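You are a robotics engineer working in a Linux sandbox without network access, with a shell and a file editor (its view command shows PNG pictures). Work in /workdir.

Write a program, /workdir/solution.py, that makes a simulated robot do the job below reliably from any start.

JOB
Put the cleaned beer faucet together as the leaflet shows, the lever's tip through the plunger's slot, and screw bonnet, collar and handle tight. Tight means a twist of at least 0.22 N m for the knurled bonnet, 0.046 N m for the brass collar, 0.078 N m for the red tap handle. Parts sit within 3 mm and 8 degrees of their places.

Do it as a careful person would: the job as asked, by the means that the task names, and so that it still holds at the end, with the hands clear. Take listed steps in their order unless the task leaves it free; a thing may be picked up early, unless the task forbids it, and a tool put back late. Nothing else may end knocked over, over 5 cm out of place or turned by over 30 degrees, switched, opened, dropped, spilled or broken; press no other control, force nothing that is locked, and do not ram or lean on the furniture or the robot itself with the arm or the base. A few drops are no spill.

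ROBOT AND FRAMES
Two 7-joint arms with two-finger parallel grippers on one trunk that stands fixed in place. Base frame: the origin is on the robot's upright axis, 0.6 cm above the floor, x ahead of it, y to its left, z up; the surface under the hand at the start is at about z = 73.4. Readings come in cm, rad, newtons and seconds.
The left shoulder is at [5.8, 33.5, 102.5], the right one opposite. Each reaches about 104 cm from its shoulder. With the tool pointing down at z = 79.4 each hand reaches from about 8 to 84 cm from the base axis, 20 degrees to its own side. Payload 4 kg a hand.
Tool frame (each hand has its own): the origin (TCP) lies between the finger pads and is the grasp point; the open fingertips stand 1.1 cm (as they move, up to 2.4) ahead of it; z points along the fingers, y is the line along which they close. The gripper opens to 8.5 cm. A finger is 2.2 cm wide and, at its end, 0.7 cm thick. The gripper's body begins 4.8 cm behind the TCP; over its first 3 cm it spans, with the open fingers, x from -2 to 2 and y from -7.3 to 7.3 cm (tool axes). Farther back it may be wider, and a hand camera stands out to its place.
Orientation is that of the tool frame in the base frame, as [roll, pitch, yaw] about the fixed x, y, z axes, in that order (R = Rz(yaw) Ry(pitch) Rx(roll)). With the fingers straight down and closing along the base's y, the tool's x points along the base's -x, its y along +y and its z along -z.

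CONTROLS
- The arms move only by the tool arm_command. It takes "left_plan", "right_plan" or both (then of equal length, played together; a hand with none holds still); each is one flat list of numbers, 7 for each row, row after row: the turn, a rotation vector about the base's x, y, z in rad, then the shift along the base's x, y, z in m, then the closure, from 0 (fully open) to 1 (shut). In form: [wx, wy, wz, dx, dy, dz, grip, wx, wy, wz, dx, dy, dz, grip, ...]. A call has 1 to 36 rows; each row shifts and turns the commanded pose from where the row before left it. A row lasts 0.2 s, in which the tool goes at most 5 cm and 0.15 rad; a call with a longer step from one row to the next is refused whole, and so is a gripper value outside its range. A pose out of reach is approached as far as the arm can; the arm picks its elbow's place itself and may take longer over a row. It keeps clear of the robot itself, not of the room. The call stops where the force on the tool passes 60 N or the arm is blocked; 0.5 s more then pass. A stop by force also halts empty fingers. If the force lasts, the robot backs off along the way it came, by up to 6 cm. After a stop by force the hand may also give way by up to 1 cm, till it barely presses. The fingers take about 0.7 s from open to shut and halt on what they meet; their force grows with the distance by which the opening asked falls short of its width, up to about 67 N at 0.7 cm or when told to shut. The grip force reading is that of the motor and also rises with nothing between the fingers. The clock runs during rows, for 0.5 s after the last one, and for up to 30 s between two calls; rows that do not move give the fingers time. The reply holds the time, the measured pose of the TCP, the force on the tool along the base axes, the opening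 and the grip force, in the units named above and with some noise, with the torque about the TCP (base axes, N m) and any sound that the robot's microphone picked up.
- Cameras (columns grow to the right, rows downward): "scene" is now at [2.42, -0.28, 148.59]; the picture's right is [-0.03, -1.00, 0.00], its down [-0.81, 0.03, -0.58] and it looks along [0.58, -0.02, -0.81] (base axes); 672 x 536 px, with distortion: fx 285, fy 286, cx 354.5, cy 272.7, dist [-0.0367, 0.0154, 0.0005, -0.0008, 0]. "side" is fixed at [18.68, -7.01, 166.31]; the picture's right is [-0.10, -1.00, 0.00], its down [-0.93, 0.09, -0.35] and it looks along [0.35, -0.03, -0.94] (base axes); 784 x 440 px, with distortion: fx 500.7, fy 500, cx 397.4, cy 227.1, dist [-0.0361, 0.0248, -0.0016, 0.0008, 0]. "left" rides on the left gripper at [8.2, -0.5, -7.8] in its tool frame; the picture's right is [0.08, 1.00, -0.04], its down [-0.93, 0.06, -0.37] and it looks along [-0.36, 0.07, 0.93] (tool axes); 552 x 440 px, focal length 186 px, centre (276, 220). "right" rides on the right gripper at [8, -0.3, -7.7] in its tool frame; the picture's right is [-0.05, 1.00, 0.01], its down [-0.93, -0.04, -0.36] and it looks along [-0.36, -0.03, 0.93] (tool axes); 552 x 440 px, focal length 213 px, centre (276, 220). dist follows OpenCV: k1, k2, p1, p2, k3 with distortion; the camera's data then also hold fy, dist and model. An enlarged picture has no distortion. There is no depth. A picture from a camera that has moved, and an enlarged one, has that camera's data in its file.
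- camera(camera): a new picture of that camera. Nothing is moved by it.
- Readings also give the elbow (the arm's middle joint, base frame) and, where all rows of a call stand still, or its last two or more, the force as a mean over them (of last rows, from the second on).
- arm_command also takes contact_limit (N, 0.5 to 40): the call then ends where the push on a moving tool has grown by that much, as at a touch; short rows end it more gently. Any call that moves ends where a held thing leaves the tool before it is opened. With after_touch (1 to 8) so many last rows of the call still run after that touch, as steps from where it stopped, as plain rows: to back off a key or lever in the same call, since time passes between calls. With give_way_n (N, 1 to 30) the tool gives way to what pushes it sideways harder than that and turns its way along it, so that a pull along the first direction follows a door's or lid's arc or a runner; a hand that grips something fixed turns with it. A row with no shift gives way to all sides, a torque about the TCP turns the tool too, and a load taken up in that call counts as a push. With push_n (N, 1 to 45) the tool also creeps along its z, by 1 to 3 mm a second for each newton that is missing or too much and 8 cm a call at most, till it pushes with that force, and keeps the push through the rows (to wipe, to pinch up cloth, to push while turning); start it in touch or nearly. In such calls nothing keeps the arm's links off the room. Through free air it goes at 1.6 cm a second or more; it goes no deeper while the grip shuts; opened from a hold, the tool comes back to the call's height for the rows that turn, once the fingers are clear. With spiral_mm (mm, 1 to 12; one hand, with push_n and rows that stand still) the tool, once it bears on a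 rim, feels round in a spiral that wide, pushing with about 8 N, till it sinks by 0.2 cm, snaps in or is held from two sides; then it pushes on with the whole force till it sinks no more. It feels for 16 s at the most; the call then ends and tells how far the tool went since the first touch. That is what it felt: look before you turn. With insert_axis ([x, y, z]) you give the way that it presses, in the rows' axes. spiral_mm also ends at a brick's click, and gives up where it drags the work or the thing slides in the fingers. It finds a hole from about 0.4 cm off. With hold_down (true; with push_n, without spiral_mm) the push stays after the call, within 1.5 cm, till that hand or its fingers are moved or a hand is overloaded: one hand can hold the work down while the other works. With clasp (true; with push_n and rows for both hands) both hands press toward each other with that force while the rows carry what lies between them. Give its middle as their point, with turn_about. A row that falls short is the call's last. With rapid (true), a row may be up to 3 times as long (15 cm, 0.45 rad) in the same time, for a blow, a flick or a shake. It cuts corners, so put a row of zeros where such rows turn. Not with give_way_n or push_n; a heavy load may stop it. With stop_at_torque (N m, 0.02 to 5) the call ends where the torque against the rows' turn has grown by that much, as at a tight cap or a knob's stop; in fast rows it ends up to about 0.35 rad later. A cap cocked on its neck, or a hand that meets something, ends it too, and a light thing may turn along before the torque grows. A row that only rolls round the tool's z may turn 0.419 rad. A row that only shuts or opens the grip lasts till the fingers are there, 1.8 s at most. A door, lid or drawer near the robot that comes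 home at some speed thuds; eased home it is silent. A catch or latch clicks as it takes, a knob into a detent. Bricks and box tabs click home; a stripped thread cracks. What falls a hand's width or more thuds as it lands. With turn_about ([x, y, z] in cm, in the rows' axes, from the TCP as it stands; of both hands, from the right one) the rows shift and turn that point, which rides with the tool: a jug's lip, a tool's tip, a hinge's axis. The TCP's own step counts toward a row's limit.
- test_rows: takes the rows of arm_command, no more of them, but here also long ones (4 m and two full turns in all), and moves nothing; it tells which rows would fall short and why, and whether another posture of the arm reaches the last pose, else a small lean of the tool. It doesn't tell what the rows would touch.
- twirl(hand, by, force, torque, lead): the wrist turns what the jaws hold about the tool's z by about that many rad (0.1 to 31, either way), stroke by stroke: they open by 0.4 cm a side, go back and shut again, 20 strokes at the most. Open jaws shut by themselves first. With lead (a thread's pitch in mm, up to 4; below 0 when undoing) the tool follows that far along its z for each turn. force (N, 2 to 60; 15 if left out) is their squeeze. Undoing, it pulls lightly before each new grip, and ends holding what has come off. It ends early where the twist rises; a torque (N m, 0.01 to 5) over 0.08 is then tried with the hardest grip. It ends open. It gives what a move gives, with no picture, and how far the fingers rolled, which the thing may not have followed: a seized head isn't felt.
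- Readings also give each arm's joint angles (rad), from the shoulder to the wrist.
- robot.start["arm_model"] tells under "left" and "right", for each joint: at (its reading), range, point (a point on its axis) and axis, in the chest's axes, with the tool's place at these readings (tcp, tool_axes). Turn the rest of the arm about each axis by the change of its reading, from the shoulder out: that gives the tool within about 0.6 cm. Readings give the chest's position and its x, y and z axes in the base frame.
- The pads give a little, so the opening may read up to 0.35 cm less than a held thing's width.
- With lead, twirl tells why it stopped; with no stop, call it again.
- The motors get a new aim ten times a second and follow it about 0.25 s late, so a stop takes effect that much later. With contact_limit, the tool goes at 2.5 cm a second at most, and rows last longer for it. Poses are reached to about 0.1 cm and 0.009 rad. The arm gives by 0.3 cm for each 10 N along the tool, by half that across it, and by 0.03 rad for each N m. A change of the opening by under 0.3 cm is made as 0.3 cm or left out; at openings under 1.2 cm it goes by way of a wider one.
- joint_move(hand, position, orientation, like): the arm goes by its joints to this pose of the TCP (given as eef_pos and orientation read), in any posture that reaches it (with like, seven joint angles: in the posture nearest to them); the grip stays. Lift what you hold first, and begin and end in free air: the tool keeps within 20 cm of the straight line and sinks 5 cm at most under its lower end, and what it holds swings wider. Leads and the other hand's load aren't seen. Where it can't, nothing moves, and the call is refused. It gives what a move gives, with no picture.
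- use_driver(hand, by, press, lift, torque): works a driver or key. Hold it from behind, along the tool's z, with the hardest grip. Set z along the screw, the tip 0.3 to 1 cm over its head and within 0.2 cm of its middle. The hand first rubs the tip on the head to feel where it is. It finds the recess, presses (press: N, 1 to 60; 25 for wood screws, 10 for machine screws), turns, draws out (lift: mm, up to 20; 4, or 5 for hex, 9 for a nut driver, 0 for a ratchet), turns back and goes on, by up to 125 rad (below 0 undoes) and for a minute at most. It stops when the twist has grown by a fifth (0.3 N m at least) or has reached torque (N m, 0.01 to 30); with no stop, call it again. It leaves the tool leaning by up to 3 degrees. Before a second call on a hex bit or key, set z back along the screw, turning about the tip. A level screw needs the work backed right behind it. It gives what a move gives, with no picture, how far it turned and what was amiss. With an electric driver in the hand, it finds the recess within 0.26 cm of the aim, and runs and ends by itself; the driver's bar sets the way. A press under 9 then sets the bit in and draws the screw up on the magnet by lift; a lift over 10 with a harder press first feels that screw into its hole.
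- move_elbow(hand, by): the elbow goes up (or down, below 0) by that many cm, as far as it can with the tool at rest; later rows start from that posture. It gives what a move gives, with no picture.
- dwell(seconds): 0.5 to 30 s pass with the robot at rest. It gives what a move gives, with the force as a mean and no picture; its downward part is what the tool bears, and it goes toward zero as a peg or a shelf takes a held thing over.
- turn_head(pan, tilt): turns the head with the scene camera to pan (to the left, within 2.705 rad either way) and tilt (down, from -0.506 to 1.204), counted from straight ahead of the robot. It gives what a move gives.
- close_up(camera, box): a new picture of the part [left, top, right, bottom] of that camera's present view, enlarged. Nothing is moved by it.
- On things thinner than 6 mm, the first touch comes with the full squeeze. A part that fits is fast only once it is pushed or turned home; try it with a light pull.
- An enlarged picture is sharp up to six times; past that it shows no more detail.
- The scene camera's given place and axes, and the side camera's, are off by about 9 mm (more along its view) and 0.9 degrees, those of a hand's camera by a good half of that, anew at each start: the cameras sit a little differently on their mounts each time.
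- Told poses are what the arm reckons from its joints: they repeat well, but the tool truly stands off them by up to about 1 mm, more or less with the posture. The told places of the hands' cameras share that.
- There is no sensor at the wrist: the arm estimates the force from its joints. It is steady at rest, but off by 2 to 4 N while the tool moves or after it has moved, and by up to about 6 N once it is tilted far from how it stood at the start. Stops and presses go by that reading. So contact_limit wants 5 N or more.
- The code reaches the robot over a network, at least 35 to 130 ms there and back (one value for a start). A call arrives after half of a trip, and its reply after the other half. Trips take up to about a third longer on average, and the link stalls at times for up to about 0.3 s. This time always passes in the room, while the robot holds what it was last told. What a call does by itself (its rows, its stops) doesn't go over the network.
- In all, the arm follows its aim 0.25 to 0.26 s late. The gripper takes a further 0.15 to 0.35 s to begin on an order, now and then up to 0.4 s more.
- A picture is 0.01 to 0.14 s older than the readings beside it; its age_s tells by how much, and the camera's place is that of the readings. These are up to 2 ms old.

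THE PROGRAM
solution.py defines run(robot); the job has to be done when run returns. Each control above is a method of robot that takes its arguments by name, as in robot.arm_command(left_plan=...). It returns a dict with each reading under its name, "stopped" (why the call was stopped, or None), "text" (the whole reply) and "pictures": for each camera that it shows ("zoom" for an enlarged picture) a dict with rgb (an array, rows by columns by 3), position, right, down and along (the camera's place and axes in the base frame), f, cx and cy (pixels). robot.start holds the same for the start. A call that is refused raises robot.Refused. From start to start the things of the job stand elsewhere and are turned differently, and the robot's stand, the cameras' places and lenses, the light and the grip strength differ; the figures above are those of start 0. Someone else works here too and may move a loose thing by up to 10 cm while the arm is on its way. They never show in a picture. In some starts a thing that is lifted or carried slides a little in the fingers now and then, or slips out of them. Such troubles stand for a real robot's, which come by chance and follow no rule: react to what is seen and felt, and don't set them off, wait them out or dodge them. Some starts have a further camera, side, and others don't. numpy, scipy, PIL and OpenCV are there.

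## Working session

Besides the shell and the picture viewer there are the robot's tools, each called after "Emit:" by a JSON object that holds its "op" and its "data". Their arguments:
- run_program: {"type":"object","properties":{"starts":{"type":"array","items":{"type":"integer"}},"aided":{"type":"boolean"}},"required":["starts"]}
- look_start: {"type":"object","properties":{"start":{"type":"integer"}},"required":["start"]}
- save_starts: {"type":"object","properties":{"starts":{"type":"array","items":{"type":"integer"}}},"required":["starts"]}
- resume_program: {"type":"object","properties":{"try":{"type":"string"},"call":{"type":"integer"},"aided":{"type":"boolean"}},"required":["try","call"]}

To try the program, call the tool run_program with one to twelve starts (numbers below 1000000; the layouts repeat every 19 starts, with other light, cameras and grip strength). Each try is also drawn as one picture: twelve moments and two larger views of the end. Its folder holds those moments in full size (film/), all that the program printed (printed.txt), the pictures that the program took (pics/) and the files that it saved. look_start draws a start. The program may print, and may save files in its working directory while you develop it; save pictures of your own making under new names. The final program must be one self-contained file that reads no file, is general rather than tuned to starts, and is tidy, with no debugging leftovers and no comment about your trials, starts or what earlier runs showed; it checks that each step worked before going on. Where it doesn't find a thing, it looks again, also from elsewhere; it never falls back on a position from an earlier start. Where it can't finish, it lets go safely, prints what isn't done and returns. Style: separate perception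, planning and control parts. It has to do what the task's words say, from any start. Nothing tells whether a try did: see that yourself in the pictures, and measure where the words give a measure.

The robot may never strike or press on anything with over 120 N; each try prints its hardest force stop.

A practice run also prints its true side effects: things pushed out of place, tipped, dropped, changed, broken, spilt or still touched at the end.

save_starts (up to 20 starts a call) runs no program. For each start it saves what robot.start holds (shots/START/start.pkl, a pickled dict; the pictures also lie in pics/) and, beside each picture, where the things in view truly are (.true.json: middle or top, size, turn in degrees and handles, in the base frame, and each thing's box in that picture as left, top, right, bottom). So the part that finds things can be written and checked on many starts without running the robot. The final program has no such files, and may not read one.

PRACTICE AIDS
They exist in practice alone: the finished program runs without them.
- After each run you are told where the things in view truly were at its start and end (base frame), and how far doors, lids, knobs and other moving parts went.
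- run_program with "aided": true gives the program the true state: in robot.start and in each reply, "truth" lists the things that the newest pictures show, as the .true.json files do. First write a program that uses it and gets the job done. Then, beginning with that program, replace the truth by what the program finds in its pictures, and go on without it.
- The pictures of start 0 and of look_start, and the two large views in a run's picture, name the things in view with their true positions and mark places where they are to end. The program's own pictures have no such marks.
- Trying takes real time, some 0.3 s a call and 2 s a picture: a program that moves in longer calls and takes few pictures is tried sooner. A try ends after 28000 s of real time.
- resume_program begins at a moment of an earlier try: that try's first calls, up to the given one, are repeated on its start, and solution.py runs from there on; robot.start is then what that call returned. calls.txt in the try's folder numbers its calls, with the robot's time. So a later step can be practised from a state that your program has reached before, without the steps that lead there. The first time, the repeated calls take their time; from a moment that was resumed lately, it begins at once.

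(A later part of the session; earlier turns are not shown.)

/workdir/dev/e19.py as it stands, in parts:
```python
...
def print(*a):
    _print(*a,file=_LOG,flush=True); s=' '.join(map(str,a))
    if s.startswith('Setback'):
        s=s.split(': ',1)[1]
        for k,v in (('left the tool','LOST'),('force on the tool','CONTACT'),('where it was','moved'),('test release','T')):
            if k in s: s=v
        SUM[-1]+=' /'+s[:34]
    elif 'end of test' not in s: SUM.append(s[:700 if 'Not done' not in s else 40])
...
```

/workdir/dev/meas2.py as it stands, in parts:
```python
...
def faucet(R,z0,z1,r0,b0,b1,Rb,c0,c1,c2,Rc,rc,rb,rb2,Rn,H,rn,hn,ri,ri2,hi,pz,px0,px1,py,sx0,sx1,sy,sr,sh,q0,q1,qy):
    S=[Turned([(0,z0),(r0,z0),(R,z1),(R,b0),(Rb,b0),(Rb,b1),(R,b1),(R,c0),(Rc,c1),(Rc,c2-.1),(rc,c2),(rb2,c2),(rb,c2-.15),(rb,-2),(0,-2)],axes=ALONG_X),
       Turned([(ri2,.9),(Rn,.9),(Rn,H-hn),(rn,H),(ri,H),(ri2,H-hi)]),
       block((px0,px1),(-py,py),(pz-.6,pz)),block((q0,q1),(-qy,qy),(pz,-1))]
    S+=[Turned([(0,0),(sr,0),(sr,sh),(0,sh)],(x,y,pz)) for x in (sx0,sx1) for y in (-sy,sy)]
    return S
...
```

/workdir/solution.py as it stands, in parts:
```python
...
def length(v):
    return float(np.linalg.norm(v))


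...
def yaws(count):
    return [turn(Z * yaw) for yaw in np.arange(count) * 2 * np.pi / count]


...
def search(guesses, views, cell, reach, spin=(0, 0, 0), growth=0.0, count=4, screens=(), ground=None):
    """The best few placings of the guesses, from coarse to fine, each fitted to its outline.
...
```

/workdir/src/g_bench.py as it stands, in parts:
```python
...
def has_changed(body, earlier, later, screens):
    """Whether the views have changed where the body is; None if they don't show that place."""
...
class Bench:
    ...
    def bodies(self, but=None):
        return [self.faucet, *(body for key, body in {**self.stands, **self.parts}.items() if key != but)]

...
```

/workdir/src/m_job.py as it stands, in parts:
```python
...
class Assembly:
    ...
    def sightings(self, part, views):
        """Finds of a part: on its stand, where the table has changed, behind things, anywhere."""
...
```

```bash
cd /workdir; sed -n 1205,1300p solution.py; sed -n 1500,2235p solution.py
```

```text
UPPER_ARM, FOREARM, WRIST_TO_TCP, REACH = 42.1, 31.4, 30.95, 72.3
SPARE = 1.0  # how much wider than a part the jaws open
LIFT = 4.2   # how far the hand rises to be clear of a part


def carrier(held, body):
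    """The pose of the hand that brings a held body to the given place."""
    axes = body.axes @ held.axes.T
    return pose(body.position - axes @ held.position, axes)


def wrist(arm, hand):
    return hand.position - WRIST_TO_TCP * hand.axis - arm.shoulder


def reaches(arm, hand):
    return length(wrist(arm, hand)) < REACH + 0.3


def within_reach(arm, hand):
    """The pose, leaned outward as far as the arm needs to get there."""
    for _ in range(60):
        if reaches(arm, hand):
            break
        hand = hand.moved(spin=0.015 * unit(np.cross(hand.axis, hand.position - arm.shoulder)))
    return hand


def backed_off(hand, by=LIFT):
    """The pose raised in the plane of the pads, so that they slide past what lies between them."""
    closing = hand.axes[:, 1]
    return pose(hand.position + by * unit(Z - closing * closing[2]), hand.axes)


def strain(arm, hand):
    """How awkward a pose is for the arm; infinite if its joints can't do it."""
    way, lean = wrist(arm, hand), np.arccos(np.clip(-hand.axis[2], -1, 1))
    span, at_chest = length(way), way[0] < 19 and way[1] * arm.sign < -16
    if not 32 < span < REACH or lean > 1.3 or at_chest:
        return np.inf
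    way = way / span
    dip = np.arccos((span ** 2 + FOREARM ** 2 - UPPER_ARM ** 2) / (2 * span * FOREARM))
    forearm = (way * np.cos(dip) - unit(Z - way * way[2]) * np.sin(dip)) @ hand.axes
    bend, roll = np.arccos(forearm[2]), arm.sign * heading(-forearm) % (2 * np.pi)
    elbow_ahead = (span * way - FOREARM * hand.axes @ forearm) @ unit(level(way))
    margin = min(bend - 0.42, 1.98 - bend, roll - 0.35, 5.25 - roll, (elbow_ahead - 3) / 30, (REACH - span) / 6)
    if margin < 0:
        return np.inf
    return (2 * lean + 12 * max(lean - 0.7, 0) ** 2 + 0.04 * (roll - 2) ** 2
            + 0.08 * max(span - 69, 0) + 12 * max(0.1 - margin, 0))


class Surroundings:
    """The things that a hand has to keep clear of."""

    def __init__(self, bench, but=None):
        self.bench, self.bodies = bench, bench.bodies(but)
        skins = [skin for body in self.bodies for skin in body.skins]
        self.points = np.vstack(skins)
        self.firsts = np.cumsum([0] + [len(skin) for skin in skins[:-1]])

    def crowding(self, hand, opening, finger_room=0.9):
        """How cramped a pose is; infinite if the hand would touch something."""
        solids = gripper(round(opening, 1))
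        fingers, bulk = pads(round(opening, 1)) + solids[2:4], solids[4:] + [HAND_CAMERA]
        if min(hand.at(solid.corners)[:, 2].min() for solid in bulk) < self.bench.table + 0.8:
            return np.inf
        points = hand.local(self.points)
        gaps = np.ones(len(points))
        for group, margin in ((fingers, finger_room), (bulk, 3.0)):
            for solid in group:
                near = ((points - solid.middle) ** 2).sum(axis=1) < (solid.radius + margin) ** 2
                gaps[near] = np.minimum(gaps[near], solid.gaps(points[near]) / margin)
        gaps = np.minimum.reduceat(gaps, self.firsts)
        return np.inf if gaps.min() < 0.04 else float(np.sum((1 - gaps) ** 2))

    def blocks(self, hand, width):
        """Whether something is in the way of a hand that comes down to the pose and closes to the width."""
        way = [backed_off(hand, LIFT / 2), *(backed_off(hand).moved(Z * rise) for rise in range(0, 12, 2))]
        return self.crowding(hand, width) == np.inf or any(self.crowding(hand, width + SPARE) == np.inf for hand in way)

    def blindness(self, hand, point):
        """A cost for a pose from above which the hand's camera can't see the point."""
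        eye = hand.at(HAND_CAMERA.corners.max(axis=0) * [0.85, 0, 1]) + 3 * Z
        return 0.7 * any(body.hides(point[None], eye)[0] for body in self.bodies)


@dataclass
class Grasp:
    hand: Body    # the tool's pose
    hold: float   # where along the part the pads close
    width: float  # between the pads, once they have closed
    low: bool     # whether the ground keeps the fingers from going as deep as they should
    cost: float


                more, place = best_place(arm, part, held, places, surroundings, best[0] - cost)
                if place:
                    best = cost + more, arm, grasp
    if not best[1]:
        raise Setback(f"there is no way to take the {part.name}")
    return best[1:]


def twirling_pose(part, bench, along, spin):
    body = bench.goal(part, along, spin)
    return hand_at(part, body, part.hold, body.axes @ DOWN, part.width * bench.scale)


def plan_twirl(arms, part, bench):
    """The arm, and its turn about the stem, with which a part is best screwed down."""
    def cost(option):
        arm, spin = option
        hand = twirling_pose(part, bench, part.seat + 1, spin)
        return strain(arm, hand) + 0.005 * length(hand.position - arm.position)

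    best = min(((arm, spin) for arm in arms for spin in yaws(24)), key=cost)
    if cost(best) == np.inf:
        raise Setback(f"no hand reaches the {part.name} from above")
    return best


def plan_look(arms, point, bench):
    """The arm and the pose with which a hand hovers over a point; None if there is no room."""
    arm = min(arms, key=lambda arm: length(point - arm.shoulder))
    hand = overhead(arm, pose(point, pointing_down(1.6 * arm.sign)), bench.ceiling())
    return (arm, hand) if Surroundings(bench).crowding(hand, 4.0) < 1 else None


def shortfall(arm, hand, ceiling):
    """How far the pose has to rise for the hand to clear the ceiling."""
    points = np.vstack([solid.corners for solid in (*gripper(round(arm.opening, 1)), HAND_CAMERA)])
    return max(ceiling - hand.at(points)[:, 2].min(), 0)


def overhead(arm, hand, ceiling):
    return within_reach(arm, hand.moved(Z * shortfall(arm, hand, ceiling)))


def low_way(way, height, load, arm, bench):
    """A level way, raised early enough for hand and load to pass all things and to end at the height."""
    surroundings = Surroundings(bench)
    things = KDTree(surroundings.points)
    rises, rise = [], 0.0
    for hand in way:
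        while rise < 30 and (things.query(load.riding(hand).skin + Z * rise)[0].min() < 2
                             or surroundings.crowding(hand.moved(Z * rise), arm.width, 2.0) > 0):
            rise += 0.5
        rises.append(rise)
    rises.append(max(rise, height - way[-1].position[2]))
    return [within_reach(arm, hand.moved(Z * rise)) for hand, *both in zip(way, rises, rises[1:])
            for rise in sorted(set(both))]


# ======================================================================================
# Control: the arms and the cameras
# ======================================================================================

def lens_of(picture):
    return picture["f"], np.array([picture["cx"], picture["cy"]]), np.array(np.shape(picture["rgb"])[1::-1])


def zoom_box(lens, seen, span):
    """The part of a camera's view that holds `span` cm round a point given in its axes."""
    f, centre, size = lens
    middle = centre + f * seen[:2] / seen[2]
    zoom = np.clip(size[1] * seen[2] ** 2 / (2 * span * f * length(seen)), 1.05, 6)
    half = size / zoom / 2
    middle = np.clip(middle, half, size - half)
    return [float(v) for v in (*(middle - half), *(middle + half))]


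class Head:
    """The scene camera on the head."""

    def __init__(self, robot):
        self.robot, self.mount, self.picture = robot, Mount(), None

    def turn(self, pan):
        self.robot.turn_head(pan=pan, tilt=0.9)
        self.picture = self.robot.camera(camera="scene")["pictures"]["scene"]

    def look(self, point, span):
        """An enlarged picture that shows at least `span` cm round the point."""
        eye, axes = View(self.picture, Mount()).pose()
        box = zoom_box(lens_of(self.picture), (point - eye) @ axes, span)
        picture = self.robot.close_up(camera="scene", box=box)["pictures"]["zoom"]
        return View(picture, self.mount)


class Arm:
    """One arm with its gripper and its camera."""

    OPEN = 8.5
    EASY_POSTURE = [-0.6, 0.35, 0.0, 1.65, 0.0, 1.15, 1.55]
    STEP = 0.1  # the arm takes up its aim in steps of this length

    def __init__(self, robot, side):
        self.robot, self.side = robot, side
        self.sign = 1 if side == "left" else -1
        self.shoulder = np.array(robot.start["chest position"]) + [5.8, 33.5 * self.sign, 0]
        self.mount, self.camera_seats = Mount(), []
        self._read(robot.start)
        self.aim, self.opening = self.pose, min(self.width, self.OPEN)
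        picture = robot.start["pictures"].get(side) or robot.camera(camera=side)["pictures"][side]
        self.lens = lens_of(picture)
        self._view(picture)

    # ---- readings

    @property
    def pose(self):
        return pose(self.position, self.axes)

    @property
    def holds(self):
        """Whether something keeps the jaws from closing as far as they were told."""
        return self.width > self.opening + 0.2

    @property
    def parked(self):
        return self.position[1] * self.sign > 56 and self.position[2] > 98

    def _read(self, reply):
        def reading(name):
            return np.array(reply[f"{self.side}_{name}"], float)

        self.position, self.width = reading("eef_pos"), float(reading("width"))
        self.axes = Rotation.from_euler("xyz", reading("orientation")).as_matrix()
        self.moment, self.joints = reading("moment"), reading("joint angles")

    def _call(self, control, **arguments):
        try:
            reply = control(**arguments)
        except self.robot.Refused as why:
            raise Setback(f"the robot refused: {why}") from None
        self._read(reply)
        return reply

    # ---- camera

    def _view(self, picture):
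        view = View(picture, self.mount)
        self.camera_seats.append(self.axes.T @ np.c_[view.told_axes, view.told_position - self.position])
        seat = np.median(self.camera_seats, axis=0)
        self.camera = pose(seat[:, 3], Rotation.from_matrix(seat[:, :3]).as_matrix())
        hand = carrier(self.camera, pose(view.told_position, view.told_axes))
        view.hand = Body(gripper(round(self.width, 1)), hand.position, hand.axes)
        return view

    def look(self, point, span):
        """An enlarged picture that shows at least `span` cm round the point."""
        seen = (self.camera.riding(self).local(point) - self.mount.error[:3]) @ turn(self.mount.error[3:])
        reply = self.robot.close_up(camera=self.side, box=zoom_box(self.lens, seen, span))
        return self._view(reply["pictures"]["zoom"])

    def look_at(self, body):
        """An enlarged picture of a whole body."""
        eye, sights = self.camera.riding(self).position, body.skin
        middle = unit(unit(sights - eye).min(axis=0) + unit(sights - eye).max(axis=0))
        return self.look(eye + 10 * middle, 0.9 + 10 * np.linalg.norm(unit(sights - eye) - middle, axis=1).max())

    # ---- moves

    def _split(self, hand, roll):
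        """An orientation as a lean off the vertical and a yaw, with the wrist rolled about so far."""
        lean = turn_between(-Z, hand.axis)
        about = heading(wrist(self, hand)) + self.sign * roll
        return np.r_[turn_vector(lean), about + wrapped(heading(-(lean.T @ hand.axes)[:, 0]) - about)]

    def way_to(self, *stations, step=1.5):
        """Poses, a row apart, from the aim through the stations, never past the wrist's end stop."""
        way, start = [self.aim], self._split(self.aim, np.pi - self.joints[6])
        for station in stations:
            end, shift = self._split(station, 2.7), station.position - way[-1].position
            if abs(wrapped(end[3] - start[3])) < 0.2 and length(level(shift)) < 8:
                end[3] = start[3] + wrapped(end[3] - start[3])
            swing = length((end - start)[:3]) + abs(end[3] - start[3])
            count = int(np.ceil(max(length(shift) / step, swing / 0.14, 1) - 1e-6))
            way += [pose(position, turn(angles[:3]) @ pointing_down(angles[3])) for position, angles in
                    zip(np.linspace(way[-1].position, station.position, count + 1)[1:],
                        np.linspace(start, end, count + 1)[1:])]
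            start = end
        return way

    def play(self, stations=(), step=4.0, rest=1, **options):
        """Go through the stations and stand still for some rows; tells why it stopped early, if so."""
        way = self.way_to(*stations, step=step)
        rows = [np.r_[turn_vector(after.axes @ before.axes.T), (after.position - before.position) / 100]
                for before, after in zip(way, way[1:])] + [np.zeros(6)] * rest
        closure = np.clip(1 - self.opening / self.OPEN, 0, 1)
        for first in range(0, len(rows), 36):
            plan = [float(v) for row in rows[first:first + 36] for v in (*row, closure)]
            stopped = self._call(self.robot.arm_command, **{f"{self.side}_plan": plan}, **options)["stopped"]
            if stopped:
                self.aim = self.pose
                return stopped
        self.aim = stations[-1] if stations else self.aim
        return None

    def go(self, *stations, step=4.0, **options):
        """Go through stations in free air; an arm that gets stuck backs out the way it came."""
        way = self.way_to(*stations, step=step)
        for route in (stations, stations[-1:]):
            stopped = self.play(route, step, **options)
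            if stopped:
                raise Setback(stopped)
            miss = self.aim.seen_from(self)
            if length(miss.position) < 0.3 and length(turn_vector(miss.axes)) < 0.04:
                return
            self.aim = self.pose
        here = np.argmin([length(hand.position - self.position) + 20 * angle_of(hand, self) for hand in way])
        self.play(way[here::-1][1:4], step)
        raise Setback(f"the {self.side} hand fell short of its goal")

    def park(self):
        """Go aside, out of the way of the other arm and out of the head's sight, elbow up."""
        aside = pose([40, 58 * self.sign, 100], pointing_down(2.2 * self.sign))
        if abs(self.joints - self.EASY_POSTURE)[[2, 4]].max() < 0.8 and self.joints[1] > 0:
            self.go(aside)
            return
        for station in (None, aside, pose([32, 36 * self.sign, 104], aside.axes)):
            if station:
                self.play([station])
            try:
                self._call(self.robot.joint_move, hand=self.side, position=aside.position.tolist(),
                           orientation=Rotation.from_matrix(aside.axes).as_euler("xyz").tolist(),
                           like=self.EASY_POSTURE)
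                return
            except Setback:
                continue
            finally:
                self.aim = self.pose
        self.go(aside)

    def settle(self, point, target):
< truncated lines 337-513 >
...(level(last.middle - faucet.position)) < 8:
            for _ in self.hover(faucet.position + [(0, 0, 0), (-6, 0, 0)]):
                if self.inspect(part) is not None:
                    return
        self.search_for(part)

    def free_hand(self, part):
        """Let go of whatever is in the fingers; tells whether the part was set down on the table."""
        arm, bench = self.arm, self.bench
        if self.held and arm.holds and not bench.keeps(part, self.held.riding(arm)):
            self.put_down(part)
            return True
        if self.held or (arm and not arm.parked and shortfall(arm, arm.pose, bench.ceiling()) > 0.5):
            self.let_go(part)
        return False

    def put_down(self, part):
        arm, bench = self.arm, self.bench
        if bench.engages(part, self.held.riding(arm)):
            self.draw_out(part)
        place = plan_placing(arm, part, self.held, bench, ON_TABLE)
        if not place:
            place = self.held.riding(pose(free_spot(bench, part), pointing_down(1.6 * arm.sign)))
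            place = place.moved(Z * (bench.table - place.skin[:, 2].min()))
        hand = carrier(self.held, place)
        self.carry(hand.moved(1.5 * Z))
        arm.go(hand.moved(1.5 * Z), contact_limit=15)
        arm.play([hand.moved(-0.5 * Z)], step=0.2, contact_limit=7)
        self.let_go(part)
        bench.parts[part] = place

    def hover(self, points):
        """Bring a hand over each of the points in turn, where there is room."""
        for point in points:
            look = plan_look(self.arms, point, self.bench)
            if look:
                self.travel(*look, 4.0)
                yield self.arm

    def search_for(self, part):
        """Look for a part all over the table.

        A find counts less if it led to nothing before, or if the table looks as ever there
        although the part has left its first place.
        """
        def changed(body):
            return has_changed(body, self.first_views, views, bench.bodies(but=part))

        bench, first, best = self.bench, self.first_places.get(part), None
        self.park()
        views = self.table_views()
        self.take_stock(views)
        left = [first] if first and changed(first) else []
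        for found in filter(None, self.sightings(part, views)):
            found.support *= 0.7 ** sum(length(found.middle - other.middle) < 0.7 for other in self.finds + left)
            if left:
                found.support *= {True: 1, None: 0.8, False: 0.5}[changed(found)]
            best = best_of([best, found])
            if best.support > bench.CERTAIN:
                break
        if not best:
            raise Setback(f"the {part.name} isn't to be seen")
        bench.parts[part] = best
        self.finds.append(best)

    def sightings(self, part, views):
        """Finds of a part: on its stand, where the table has changed, behind things, anywhere."""
        bench = self.bench
        yield bench.parts.pop(part, None)
        for place in changes(self.first_views, views, bench.table + 0.5)[:10]:
            yield bench.find(part, self.head.look(place, 8), place, 6)
        foot = bench.faucet.at(-Z * FAUCET_HEIGHT)
        for place in (foot, *(stand.position for stand in bench.stands.values() if stand.solids is not LEAFLET)):
            for arm in self.hover(place + [(6, 7, 0), (6, -7, 0)]):
                yield bench.find(part, arm.look(place, 12), place, 12)
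        self.park()
        for place in foot + grid(18, (18, 36, 0)):
            yield bench.find(part, self.head.look(place, 11), place, 10)

    # ---- taking a part

    def approach(self, part):
        """Go over the part and look at it, until it is where it was expected; gives the grasp."""
        bench, failed = self.bench, list(self.grasps)
        for _ in range(4):
            planned = bench.parts[part]
            arm, grasp = plan_pick(self.arms, part, bench, failed)
            if not staleness(grasp.hand, self.grasps[len(failed):]):
                self.grasps.append(grasp.hand)
            self.travel(arm, backed_off(grasp.hand), grasp.width + SPARE)
            bench.follow_parts(part, arm.look(planned.middle, 8))
            if much_the_same(bench.parts[part], planned):
                hand = following(grasp, planned, bench.parts[part])
                arm.go(within_reach(arm, backed_off(hand)), contact_limit=12)
                bench.pinpoint(part, arm.look(bench.parts[part].middle, 1.5 + planned.extent))
                hand = following(grasp, planned, bench.parts[part])
                if much_the_same(bench.parts[part], planned) and reaches(arm, hand):
                    return replace(grasp, hand=hand)
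        raise Setback("it doesn't keep still")

    def pick(self, part):
        """Take the part and draw it clear of what it rests on."""
        grasp = self.approach(part)
        self.finds, self.pushed_home = [], None
        arm, bench, body = self.arm, self.bench, self.bench.parts[part]
        hand = grasp.hand.moved(-0.3 * grasp.low * grasp.hand.axis)
        arm.go(backed_off(hand, LIFT - 1), hand, step=0.5, contact_limit=10)
        arm.settle(np.zeros(3), hand.position)
        if grasp.low:
            arm.touch_down()
        held = body.seen_from(arm)
        arm.jaws(max(grasp.width - part.squeeze, 0), on_ground=grasp.low)
        if not -0.2 < arm.width - grasp.width < 0.25:
            raise Setback(f"the jaws closed to {arm.width:.1f} cm, not to {grasp.width:.1f}")
        self.held = held.moved(-Y * held.at(Z * grasp.hold)[1])
        del bench.parts[part]
        if bench.engages(part, body):
            self.draw_out(part)
        else:
            arm.go(within_reach(arm, arm.aim.moved(Z * (1.2 if grasp.low else 2.4))), step=0.5, contact_limit=20)

    def draw_out(self, part):
        arm, clear = self.arm, self.bench.goal(part, part.mouth + 1)
        way = -clear.axis * self.held.riding(arm).seen_from(clear).position[2]
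        arm.go(arm.pose.moved(way), step=0.5, contact_limit=20)

    # ---- putting it on

    def line_up(self, part):
        """Bring the held part before its seat and look at both; gives the seat and the entry point."""
        arm, bench = self.arm, self.bench
        for _ in range(3):
            seat = plan_placing(arm, part, self.held, bench, ON_FAUCET)
            if not seat:
                raise Setback("it can't be put on as it is held")
            spin = seat.seen_from(bench.goal(part, 0)).axes
            waiting = bench.goal(part, part.mouth + part.stand_off, spin)
            hand, middle = carrier(self.held, waiting), bench.goal(part, part.mouth / 2).position
            self.carry(min((hand.moved(side * 4 * level(hand.axes[:, 1]) + Z) for side in (-1, 1)),
                           key=lambda hand: length(wrist(arm, hand))))
            views = [arm.look(middle, 4.2)]
            arm.go(within_reach(arm, hand))
            views.append(arm.look(middle, 4.2))
            self.check_grip(part)
            for view in views:
                view.load = self.held.riding(view.hand)
            bench.follow_faucet(views, part)
            if angle_of(self.held.riding(arm), waiting) < (0.15 if part is PLUNGER else 0.1):
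                entry = bench.stem_top(views) if part.mouth == STEM_TOP else bench.goal(part, part.mouth).position
                return bench.goal(part, release_point(part, self.held), spin), entry
        raise Setback("it keeps sliding in the fingers")

    def check_grip(self, part):
        """See how the part lies in the fingers; a long one may have swung out of a close picture."""
        arm, expected = self.arm, self.held.riding(self.arm)
        if not arm.holds:
            raise Setback("it has left the fingers")
        view = arm.look_at(expected)
        found = in_hand(part, self.held, view)
        if found.support < Bench.SURE and part.long:
            wide_view = arm.look(expected.at(Z * part.hold), part.height + 1)
            other = in_hand(part, self.held, wide_view)
            if other.support > found.support and angle_of(other, found) > 0.15:
                found, view = other, wide_view
        self.held = slot_turned(found, view.from_tool(), 0.08) if part is PLUNGER else found

    def slide_in(self, part):
        """Push the held part on until it bears; gives by how much it stays short of its seat."""
        arm = self.arm
        seat, entry = self.line_up(part)
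        home = carrier(self.held, seat)
        before = home.moved(entry - seat.position + 0.4 * seat.axis)
        arm.go(before, contact_limit=12)
        arm.settle(self.held.position, before.at(self.held.position))
        home = home.moved(arm.aim.position - before.position)
        beyond = np.linspace(0, 0.9, 10) if release_point(part, self.held) == part.seat else [0]
        self.push(arm.aim.moved(-0.6 * seat.axis), *(home.moved(-depth * seat.axis) for depth in beyond))
        guided = self.short_of(seat) > part.leeway and arm.feel_in(-seat.axis)
        if part is LEVER and self.short_of(seat) > part.leeway:
            self.find_slot(seat)
        return self.short_of(seat) - (0.25 if guided and part.torque else 0)

    def insert(self, part):
        """Slide the held part home, let go of it, and see that it sits there.

        A threaded part that twice stops only just short has met its thread early.
        """
        for last_try in (False, True):
            short = self.slide_in(part)
            went_past = short < -0.65
            if short < part.leeway + (0.15 if last_try and part.torque else 0) and not went_past:
                break
            if went_past or not last_try:
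                self.draw_out(part)
        else:
            raise Setback("it doesn't go home")
        self.pushed_home = part
        if part is LEVER:
            self.square_up()
        self.let_go(part)
        self.inspect(part)
        if part not in self.bench.fitted:
            raise Setback("it isn't seen to sit right")

    def push(self, *stations):
        self.arm.play(stations, step=0.3, rest=2, contact_limit=8)
        if not self.arm.holds:
            raise Setback("it has left the fingers")

    def short_of(self, seat):
        """How far the held part still has to go."""
        return self.held.riding(self.arm).seen_from(seat).position[2]

    def turned(self, lever, angle):
        """The hand's pose that turns the held lever about its axis; None if it can't get there."""
        hand = carrier(self.held, lever.moved(spin=angle * lever.axis))
        cost = strain(self.arm, hand) + Surroundings(self.bench, but=LEVER).crowding(hand, self.arm.width)
        return hand if cost < np.inf else None

    def find_slot(self, seat):
        """Turn the lever in the neck, step by step, until its blade goes through the plunger's slot."""
        arm, lever = self.arm, self.held.riding(self.arm)
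        if not self.bench.engages(LEVER, lever):
            return
        if not held_lengthwise(self.held):
            raise Setback("it has to be taken anew from above")
        steps = 0
        for end in (2, -9, 13):
            while steps != end and (hand := self.turned(lever, 0.25 * (steps + np.sign(end)))):
                steps += np.sign(end)
                arm.play([arm.aim.moved(0.3 * Z), hand.moved(0.3 * Z)])
                self.push(hand.moved(Z * (seat.position[2] - lever.position[2] - 0.2)))
                if self.short_of(seat) < LEVER.leeway:
                    return

    def square_up(self):
        """Turn the lever until it slips in the pads, which sets the slot upright, and then some way back.

        The blade's play is thus shared: neither lever nor plunger can be turned by all of it.
        """
        lever = self.held.riding(self.arm.aim)
        for sign in (1, -1):
            *forth, back = (self.turned(lever, sign * share * BLADE_PLAY) for share in (0.7, 1.4, 2.1, 1.42))
            if all(forth) and back:
                self.arm.play(forth)
                self.arm.play([back])
                return

    def let_go(self, part):
        """Open the jaws and draw the hand back."""
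        arm, bench = self.arm, self.bench
        if self.held:
            bench.parts[part], self.held = self.held.riding(arm), None
        arm.jaws(self.gap)
        back = bench.goal(part, 0).axis * (part is PLUNGER and length(arm.position - bench.faucet.position) < 7)
        arm.go(within_reach(arm, backed_off(arm.pose).moved(back)), step=1.5)

    def inspect(self, part):
        """Look how far along its way in a part sits."""
        view = self.arm.look(self.bench.goal(part, 3).position, 4.5)
        return self.bench.review(part, view, part is self.pushed_home)

    # ---- screwing it down

    def tighten(self, part):
        """Screw a part down until it binds, and draw it tight.

        One that seems to bind before it is home is undone and screwed down once more.
        """
        bench = self.bench
        arm, spin = plan_twirl(self.arms, part, bench)
        self.travel(arm, twirling_pose(part, bench, part.seat, spin), part.width * bench.scale + SPARE)
        binds, undone = 0, False
        for _ in range(8):
            along = self.inspect(part)
            if part not in bench.fitted:
                raise Setback("it isn't seen on its thread")
            hand = twirling_pose(part, bench, max(along, part.tight), spin)
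            arm.go(hand, step=0.5, contact_limit=10)
            arm.settle(np.zeros(3), hand.position)
            home = undone or along < part.tight + 0.2
            if binds and home and self.draw_tight(part):
                self.let_go(part)
                return
            if binds > 1 and not home:
                arm.twirl(-9, 0.9)
                arm.jaws(self.gap)
                undone = True
            binds = binds + 1 if arm.twirl(31, max(part.torque, 0.07)) else 0
        raise Setback("it doesn't screw down")

    def draw_tight(self, part):
        """Turn the part on in growing steps until it is firm, or the pads slip; tells whether it is amply tight."""
        torque = 0.0
        for step in range(1, 8):
            torque = max(torque, self.arm.twist(step * (0.01 + 0.025 * part.firm)))
            if torque > part.firm:
                break
        print(f"The {part.name} stands {torque:.2f} N m.")
        return torque > 1.5 * part.torque


def run(robot):
    job, done = Assembly(robot), []
    part = PARTS[0]
    try:
        job.survey()
        for part in PARTS:
            job.fit(part)
            done.append(part)
        print("The faucet is together; bonnet, collar and handle are tight.")
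    except Setback as why:
        print(f"Stopped: {why}. Not done: {', '.join(left.name for left in PARTS if left not in done)}.")
    finally:
        try:
            if part not in done:
                job.free_hand(part)
            job.park()
        except Setback as why:
            print(f"The hands couldn't be taken away: {why}.")
```

```bash
cd /workdir; sed -n 1738,1922p solution.py
```

```text
    def settle(self, point, target):
        """Bring a point that rides with the tool as close to its target as the arm's steps allow."""
        for _ in range(4):
            miss = target - self.pose.at(point)
            if abs(miss).max() < 0.6 * self.STEP:
                return
            slack = np.clip(self.aim.position - self.position, -0.7 * self.STEP, 0.7 * self.STEP)
            self.aim = pose(self.position + slack, self.aim.axes)
            steps = np.where(abs(miss) < 0.6 * self.STEP, 0, np.round(miss / self.STEP))
            self.go(pose(self.position + self.STEP * steps, self.aim.axes))

    def feel_in(self, direction):
        """Press lightly and feel round; tells whether the held part sank in or is held from two sides."""
        why = self.play(rest=3, push_n=8, spiral_mm=3, insert_axis=[float(v) for v in direction])
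        self.aim = self.pose
        return "two sides" in (why or "")

    def touch_down(self):
        """Go on until the fingertips bear lightly on the ground."""
        self.play(rest=4, push_n=4)
        self.aim = pose(self.position, self.aim.axes)

    def jaws(self, opening, on_ground=False):
        self.opening = opening
        if on_ground:
            self.touch_down()
        else:
            self.play(rest=3)

    def twirl(self, by, torque):
        """Screw what lies between the jaws; tells whether it has bound."""
        reply = self._call(self.robot.twirl, hand=self.side, by=by, force=15, torque=torque,
                           lead=float(np.copysign(1.5, by)))
        self.aim, self.opening = self.pose, self.width
        return bool(reply["stopped"])

    def twist(self, by):
        """Turn what lies between the jaws a little on, with the hardest grip; gives the torque that it stood.

        The arm's estimate is steady only at rest, so it is read before and after the jaws open.
        """
        opening = self.opening
        self.jaws(0)
        self.play([self.aim.moved(spin=by * self.aim.axis)], rest=2)
        loaded = self.moment
        self.jaws(opening)
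        return float((self.moment - loaded) @ self.aim.axis)


# ======================================================================================
# Control: the job
# ======================================================================================

class Assembly:
    TABLE = 73.4  # about where the table is, until the faucet is measured
    TRIES = 14    # for each part

    def __init__(self, robot):
        self.head = Head(robot)
        self.arms = [Arm(robot, side) for side in ("left", "right")]
        self.arm = None    # the arm at work
        self.held = None   # the part in its fingers, in the tool's frame
        self.gap = None    # how wide they stood before they closed
        self.bench = self.pan = self.first_views = self.first_places = None
        self.grasps, self.finds = [], []  # what has been tried for the present part
        self.pushed_home = None           # the part that was last felt to reach its seat

    def fit(self, part):
        """Put a part on and screw it down; after a setback, look anew and try again."""
        self.grasps, self.finds = [], []
        for attempt in range(self.TRIES):
            try:
                if attempt or part not in self.bench.parts:
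                    self.recover(part)
                if part not in self.bench.fitted:
                    self.pick(part)
                    self.insert(part)
                if part.torque:
                    self.tighten(part)
                return
            except Setback as why:
                print(f"Setback with the {part.name}: {why}.")
        raise Setback(f"the {part.name} didn't go on in {self.TRIES} tries")

    # ---- getting about

    def park(self, *arms):
        for arm in arms or self.arms:
            if not arm.parked:
                if self.bench:
                    arm.go(overhead(arm, arm.pose, self.bench.ceiling()), rest=0)
                arm.park()

    def travel(self, arm, hand, gap):
        """Take an empty hand, opened so wide, over everything to above the pose."""
        self.park(*(other for other in self.arms if other is not arm))
        self.arm, ceiling = arm, self.bench.ceiling()
        self.gap = arm.opening = gap
        arm.go(overhead(arm, arm.pose, ceiling), overhead(arm, hand, ceiling))

    def carry(self, hand):
        """Take the held part to above the pose, gently and low, so that it can't fall far."""
        arm = self.arm
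        way = low_way(arm.way_to(pose(level(hand.position) + Z * arm.position[2], hand.axes)),
                      hand.position[2], self.held, arm, self.bench)
        arm.go(*way, step=1.6)

    # ---- looking round

    def table_views(self):
        return [self.head.look(turn(Z * self.pan) @ [59, y, self.TABLE], 23) for y in (30, 0, -30)]

    def survey(self):
        """Find the faucet, set the three cameras right, and find the parts."""
        self.park()
        for self.pan in (0.0, -0.35, 0.35):
            self.head.turn(self.pan)
            self.first_views = self.table_views()
            rough = spot_faucet(self.first_views, self.TABLE)
            close_view = self.head.look(rough.middle, 10)
            rough = size_up(rough, close_view)
            if rough.support > Bench.FOUND:
                self.bench = Bench(rough)
                faucet = self.look_closer(rough)
                if faucet.support > Bench.FOUND:
                    register(close_view, rough, faucet)
                    self.bench = Bench(faucet)
                    self.take_stock(self.first_views)
                    self.first_places = dict(self.bench.parts)
                    return
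        raise Setback("the faucet isn't to be seen")

    def look_closer(self, faucet):
        far, near = sorted(self.arms, key=lambda arm: -length(faucet.position - arm.shoulder))
        self.calibrate(far, faucet)
        self.park()
        self.calibrate(near, faucet)
        near.opening, views = near.OPEN, []
        for offset in ((-7, 0, 10), (0, -6 * near.sign, 10), (3, 3 * near.sign, 10)):
            near.go(within_reach(near, pose(faucet.position + offset, pointing_down(1.6 * near.sign))))
            views.append(near.look(faucet.position - 3 * Z, 7.5))
        self.park()
        return measure_faucet(faucet, views)

    def calibrate(self, arm, faucet):
        """Let a hand's camera look at its own fingers, with the table as a background."""
        for ahead, aside, yaw in ((-10, 12, 1.2), (-4, 6, 2.0), (-12, 0, 1.6)):
            arm.go(within_reach(arm, pose(faucet.position + [ahead, aside * arm.sign, 13],
                                          pointing_down(yaw * arm.sign))))
            arm.mount, views = Mount(), []
            for opening, sides in ((arm.OPEN, (-1, 1)), (2.0, (0,))):
                arm.jaws(opening)
                for side in sides:
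                    pad = arm.pose.at([0.3, side * (opening / 2 + 0.3), fingertip_reach(opening) - 2])
                    views.append((arm.width, arm.look(pad, 2.5)))
            if calibrate(arm.mount, views) > Bench.SURE:
                return
        raise Setback(f"the {arm.side} camera doesn't make out its fingers")

    def take_stock(self, views):
        """Find the stands, and on them the parts that are not on the faucet."""
        bench = self.bench
        bench.find_stands(views, self.head.look(bench.faucet.position + 22 * X, 38))
        bench.parts = {part: body for part, body in bench.parts.items() if part in bench.fitted}
        for name, reach in (("board", 11), ("rest", 4)):
            if name in bench.stands:
                view = self.head.look(bench.stands[name].position + 2 * Z, 11)
                bench.follow_stand(name, view)
                bench.find_parts(name, view, reach)

    # ---- after a setback

    def recover(self, part):
        """Get the hand free, and know again where the part is."""
        if self.free_hand(part):
            return
        last, faucet = self.bench.parts.get(part), self.bench.faucet
        if last and length(level(last.middle - faucet.position)) < 8:
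            for _ in self.hover(faucet.position + [(0, 0, 0), (-6, 0, 0)]):
                if self.inspect(part) is not None:
                    return
        self.search_for(part)

    def free_hand(self, part):
```

```bash
cd /workdir; head -30 layouts.txt; grep -n "def spot(" -A8 src/*.py; grep -n "spot(" src/*.py; grep -n "def search_for" -A28 src/m_job.py; cat dev/strip.py
```

```text
START 0 ['scene', 'right', 'left', 'side'] [42.48, 17.68, 107.89] [50.55, -20.07, 103.36] [-0.035, 0.948] [285, 213, 186, 501]
   ball lever             [54.0, 7.2, 77.5] [1.4, 1.4, 6.4] -69.0 0 [74.3, 80.7] 
   black ball washer      [48.8, 5.1, 75.4] [1.8, 1.9, 0.5] -57.0 0 [75.1, 75.6] 
   blue friction washer   [46.8, 10.1, 75.3] [1.8, 1.9, 0.3] -65.0 0 [75.1, 75.4] 
   brass collar           [50.4, 13.4, 74.6] [1.8, 1.9, 1.0] 43.0 0 [74.1, 75.1] 
   drying board           [49.4, 11.2, 74.7] [16.9, 10.9, 2.7] -69.0 0 [73.3, 76.0] 
   faucet leaflet         [82.7, -1.8, 87.2] [43.7, 20.0, 27.6] -78.0 0 [73.3, 101.0] 
   knurled bonnet         [46.1, 14.1, 75.3] [2.9, 3.0, 2.2] -115.0 0 [74.1, 76.4] 
   plunger rest           [59.9, -32.7, 74.5] [6.4, 4.4, 2.3] -103.0 0 [73.3, 75.6] 
   red tap handle         [49.7, 18.8, 78.2] [2.5, 2.5, 8.0] 97.0 0 [74.1, 82.2] 
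   valve plunger          [59.7, -33.6, 75.8] [6.3, 1.9, 1.9] -103.0 0 [74.8, 76.7] 
START 1 ['scene', 'right', 'left', 'side'] [47.79, 25.87, 101.36] [43.53, -14.76, 110.0] [0.164, 0.958] [380, 186, 202, 599]
   ball lever             [55.2, 12.3, 77.3] [1.4, 1.4, 6.1] -50.0 0 [74.2, 80.3] 
   black ball washer      [51.2, 9.0, 75.2] [1.7, 1.8, 0.5] 130.0 0 [75.0, 75.5] 
   blue friction washer   [47.8, 12.9, 75.1] [1.7, 1.8, 0.3] 140.0 0 [75.0, 75.3] 
   brass collar           [50.6, 17.1, 74.5] [1.7, 1.8, 1.0] 21.0 0 [74.1, 75.0] 
   drying board           [49.8, 14.6, 74.6] [16.2, 10.5, 2.6] -50.0 0 [73.3, 75.9] 
   knurled bonnet         [43.7, 14.9, 75.1] [2.8, 2.9, 2.1] 48.0 0 [74.1, 76.2] 
   red tap handle         [47.2, 20.5, 77.9] [2.4, 2.4, 7.7] -162.0 0 [74.1, 81.8] 
   valve plunger          [72.3, -19.2, 75.6] [6.0, 1.8, 1.8] -75.0 0 [74.7, 76.5] 
START 2 ['scene', 'right', 'left', 'side'] [47.63, 26.16, 105.54] [44.07, -13.06, 111.21] [0.091, 0.757] [327, 190, 218, 470]
   ball lever             [50.7, 13.4, 78.0] [1.4, 1.4, 6.4] -95.0 0 [74.8, 81.2] 
   black ball washer      [45.1, 13.8, 75.8] [1.8, 1.9, 0.5] -106.0 0 [75.6, 76.1] 
   blue friction washer   [45.6, 19.2, 75.7] [1.8, 1.9, 0.3] 88.0 0 [75.6, 75.9] 
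   brass collar           [51.0, 20.9, 75.1] [1.8, 1.9, 1.0] 56.0 0 [74.6, 75.6] 
   drying board           [48.4, 19.1, 75.1] [17.0, 11.0, 2.7] -95.0 0 [73.8, 76.5] 
   knurled bonnet         [45.2, 23.9, 75.7] [3.0, 3.0, 2.2] -85.0 0 [74.6, 76.8] 
   plunger rest           [60.5, -27.9, 74.9] [6.4, 4.4, 2.3] -56.0 0 [73.8, 76.1] 
   red tap handle         [50.4, 26.6, 78.6] [2.5, 2.5, 8.1] -62.0 0 [74.6, 82.6] 
   valve plunger          [61.0, -28.7, 76.2] [6.3, 1.9, 1.9] -56.0 0 [75.3, 77.2] 
src/g_bench.py:9:def spot(solids, views, height, scale=1.0, growth=0.0, cell=0.55, turns=yaws(40), reach=(24, 32, 0)):
src/g_bench.py-10-    """The best placing of a thing that stands at a known height anywhere in the views."""
src/g_bench.py-11-    found = []
src/g_bench.py-12-    for view in views:
src/g_bench.py-13-        middle = view.on_level(view.size / 2, height)
src/g_bench.py-14-        guesses = [Body(solids, middle, axes, scale) for axes in turns]
src/g_bench.py-15-        found += search(guesses, [view], cell, reach, Z * np.pi / 20, growth)
src/g_bench.py-16-    return best_of(found)
src/g_bench.py-17-
src/g_bench.py:9:def spot(solids, views, height, scale=1.0, growth=0.0, cell=0.55, turns=yaws(40), reach=(24, 32, 0)):
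src/g_bench.py:20:    return best_of(spot(FAUCET, views, table + FAUCET_HEIGHT, scale, 0.04) for scale in (0.95, 1.06))
src/g_bench.py:168:        board = spot(LOADED_BOARD, views, self.table, self.scale, cell=0.7)
src/g_bench.py:169:        rest = spot(LOADED_REST, views, self.table, self.scale, cell=0.4)
src/g_bench.py:171:            rest = best_of([rest, spot(REST, views, self.table, self.scale, cell=0.4)])
src/h_plan.py:186:def free_spot(bench, part):
src/h_plan.py:196:    foot = free_spot(bench, part)
src/h_plan.py:211:    middle = free_spot(bench, part) + Z * height * bench.scale
src/h_plan.py:220:    foot = free_spot(bench, part) + Z * part.height * bench.scale
src/m_job.py:159:            place = self.held.riding(pose(free_spot(bench, part), pointing_down(1.6 * arm.sign)))
176:    def search_for(self, part):
177-        """Look for a part all over the table.
178-
179-        A find counts less if it led to nothing before, or if the table looks as ever there
180-        although the part has left its first place.
181-        """
182-        def changed(body):
183-            return has_changed(body, self.first_views, views, bench.bodies(but=part))
184-
185-        bench, first, best = self.bench, self.first_places.get(part), None
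186-        self.park()
187-        views = self.table_views()
188-        self.take_stock(views)
189-        left = [first] if first and changed(first) else []
190-        for found in filter(None, self.sightings(part, views)):
191-            found.support *= 0.7 ** sum(length(found.middle - other.middle) < 0.7 for other in self.finds + left)
192-            if left:
193-                found.support *= {True: 1, None: 0.8, False: 0.5}[changed(found)]
194-            best = best_of([best, found])
195-            if best.support > bench.CERTAIN:
196-                break
197-        if not best:
198-            raise Setback(f"the {part.name} isn't to be seen")
199-        show(part.name, best); true(part.name)  # DEV
200-        bench.parts[part] = best
201-        self.finds.append(best)
202-
203-    def sightings(self, part, views):
204-        """Finds of a part: on its stand, where the table has changed, behind things, anywhere."""
import glob,re
s=''.join(open(f).read() for f in sorted(glob.glob('/workdir/src/[a-z]_*.py')))
s=''.join(l for l in s.splitlines(True) if not l.rstrip().endswith('# DEV'))
s=re.sub(r'\n        view = View\(picture, self.mount\)\n        return view\n','\n        return View(picture, self.mount)\n',s)
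open('/workdir/solution.py','w').write(s.rstrip()+'\n')
```

```bash
cd /workdir; python3 - <<'E'
import re
p='src/g_bench.py'; s=open(p).read()
s=s.replace("cell=0.55, turns=yaws(40), reach=(24, 32, 0)):","cell=0.55):")
s=s.replace("""for axes in turns]
        found += search(guesses, [view], cell, reach, Z * np.pi / 20, growth)""","""for axes in yaws(40)]
        found += search(guesses, [view], cell, (24, 32, 0), Z * np.pi / 20, growth)""")
open(p,'w').write(s)
p='src/m_job.py'; s=open(p).read()
s=s.replace('''        although the part has left its first place.
        """
        def changed(body):
            return has_changed(body, self.first_views, views, bench.bodies(but=part))

''','''        although the part has left its first place. Far out, a faint find needs a change to count at all.
        """
        def changed(body):
            return has_changed(body, self.first_views, views, bench.bodies(but=part))

        def credible(body):
            return body and (body.support > bench.SURE or length(body.middle - bench.faucet.position) < 40
                             or changed(body))

''')
s=s.replace("for found in filter(None, self.sightings(part, views)):","for found in filter(credible, self.sightings(part, views)):")
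open(p,'w').write(s)
E
python3 dev/strip.py; diff dev/final_059.py solution.py; awk 'length>120' solution.py; python3 -m py_compile solution.py
python3 - <<'E'
import ast,re,collections
src=open('/workdir/solution.py').read()
t=ast.parse(src)
names=collections.Counter(re.findall(r'[A-Za-z_][A-Za-z_0-9]*',src))
defs=set()
for n in ast.walk(t):
    if isinstance(n,(ast.FunctionDef,ast.ClassDef)): defs.add(n.name)
    if isinstance(n,ast.Name) and isinstance(n.ctx,ast.Store): defs.add(n.id)
    if isinstance(n,ast.Attribute) and isinstance(n.ctx,ast.Store): defs.add(n.attr)
    if isinstance(n,ast.alias): defs.add(n.asname or n.name)
print([d for d in defs if names[d]<2])
for f in ast.walk(t):
    if isinstance(f,ast.FunctionDef):
        loads={n.id for n in ast.walk(f) if isinstance(n,ast.Name) and isinstance(n.ctx,ast.Load)}
        stores={n.id for n in ast.walk(f) if isinstance(n,ast.Name) and isinstance(n.ctx,ast.Store)}|{a.arg for a in f.args.args}
        u=stores-loads-{'_','self'}
        if u: print(f.name,u)
E
sed -n 1,20p solution.py; grep -n "support" solution.py | sed -n 1,6p; cp solution.py dev/final_060.py
```

```text
782c782
< def spot(solids, views, height, scale=1.0, growth=0.0, cell=0.55, turns=yaws(40), reach=(24, 32, 0)):
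---
> def spot(solids, views, height, scale=1.0, growth=0.0, cell=0.55):
787,788c787,788
<         guesses = [Body(solids, middle, axes, scale) for axes in turns]
<         found += search(guesses, [view], cell, reach, Z * np.pi / 20, growth)
---
>         guesses = [Body(solids, middle, axes, scale) for axes in yaws(40)]
>         found += search(guesses, [view], cell, (24, 32, 0), Z * np.pi / 20, growth)
1959c1959
<         although the part has left its first place.
---
>         although the part has left its first place. Far out, a faint find needs a change to count at all.
1963a1964,1967
>         def credible(body):
>             return body and (body.support > bench.SURE or length(body.middle - bench.faucet.position) < 40
>                              or changed(body))
> 
1969c1973
<         for found in filter(None, self.sightings(part, views)):
---
>         for found in filter(credible, self.sightings(part, views)):
[]
looks_blue {'green'}
looks_red {'blue'}
looks_steel {'green'}
standing_room {'held'}
room_on_rest {'held'}
upside_down_room {'held'}
"""Assemble the beer faucet: plunger, lever, two washers, bonnet, collar, handle.

Lengths are in cm and angles in rad, in the robot's base frame unless said otherwise.
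"""
import copy
from dataclasses import dataclass, replace
from functools import cached_property, lru_cache

import cv2
import numpy as np
from scipy import ndimage
from scipy.spatial import ConvexHull, KDTree
from scipy.spatial.transform import Rotation

X, Y, Z = np.eye(3)
DOWN = np.diag([-1.0, 1.0, -1.0])


class Setback(Exception):
    """A step did not work out; it may be tried again."""
190:        self.support = 0.0
632:    state, support = adjust(lambda state: [(moved(state), view, view.mount.error) for view in views],
635:    found.support = support
652:        body.support = float(trust[own & (abs(offsets) < 1.5)].sum() / max(own.sum(), whole / 2))
668:    state, support = adjust(sightings, 6 + len(pad_views), (6, 4, 3, 2, 1.5, 1.5), 0.002)
670:    return support
```

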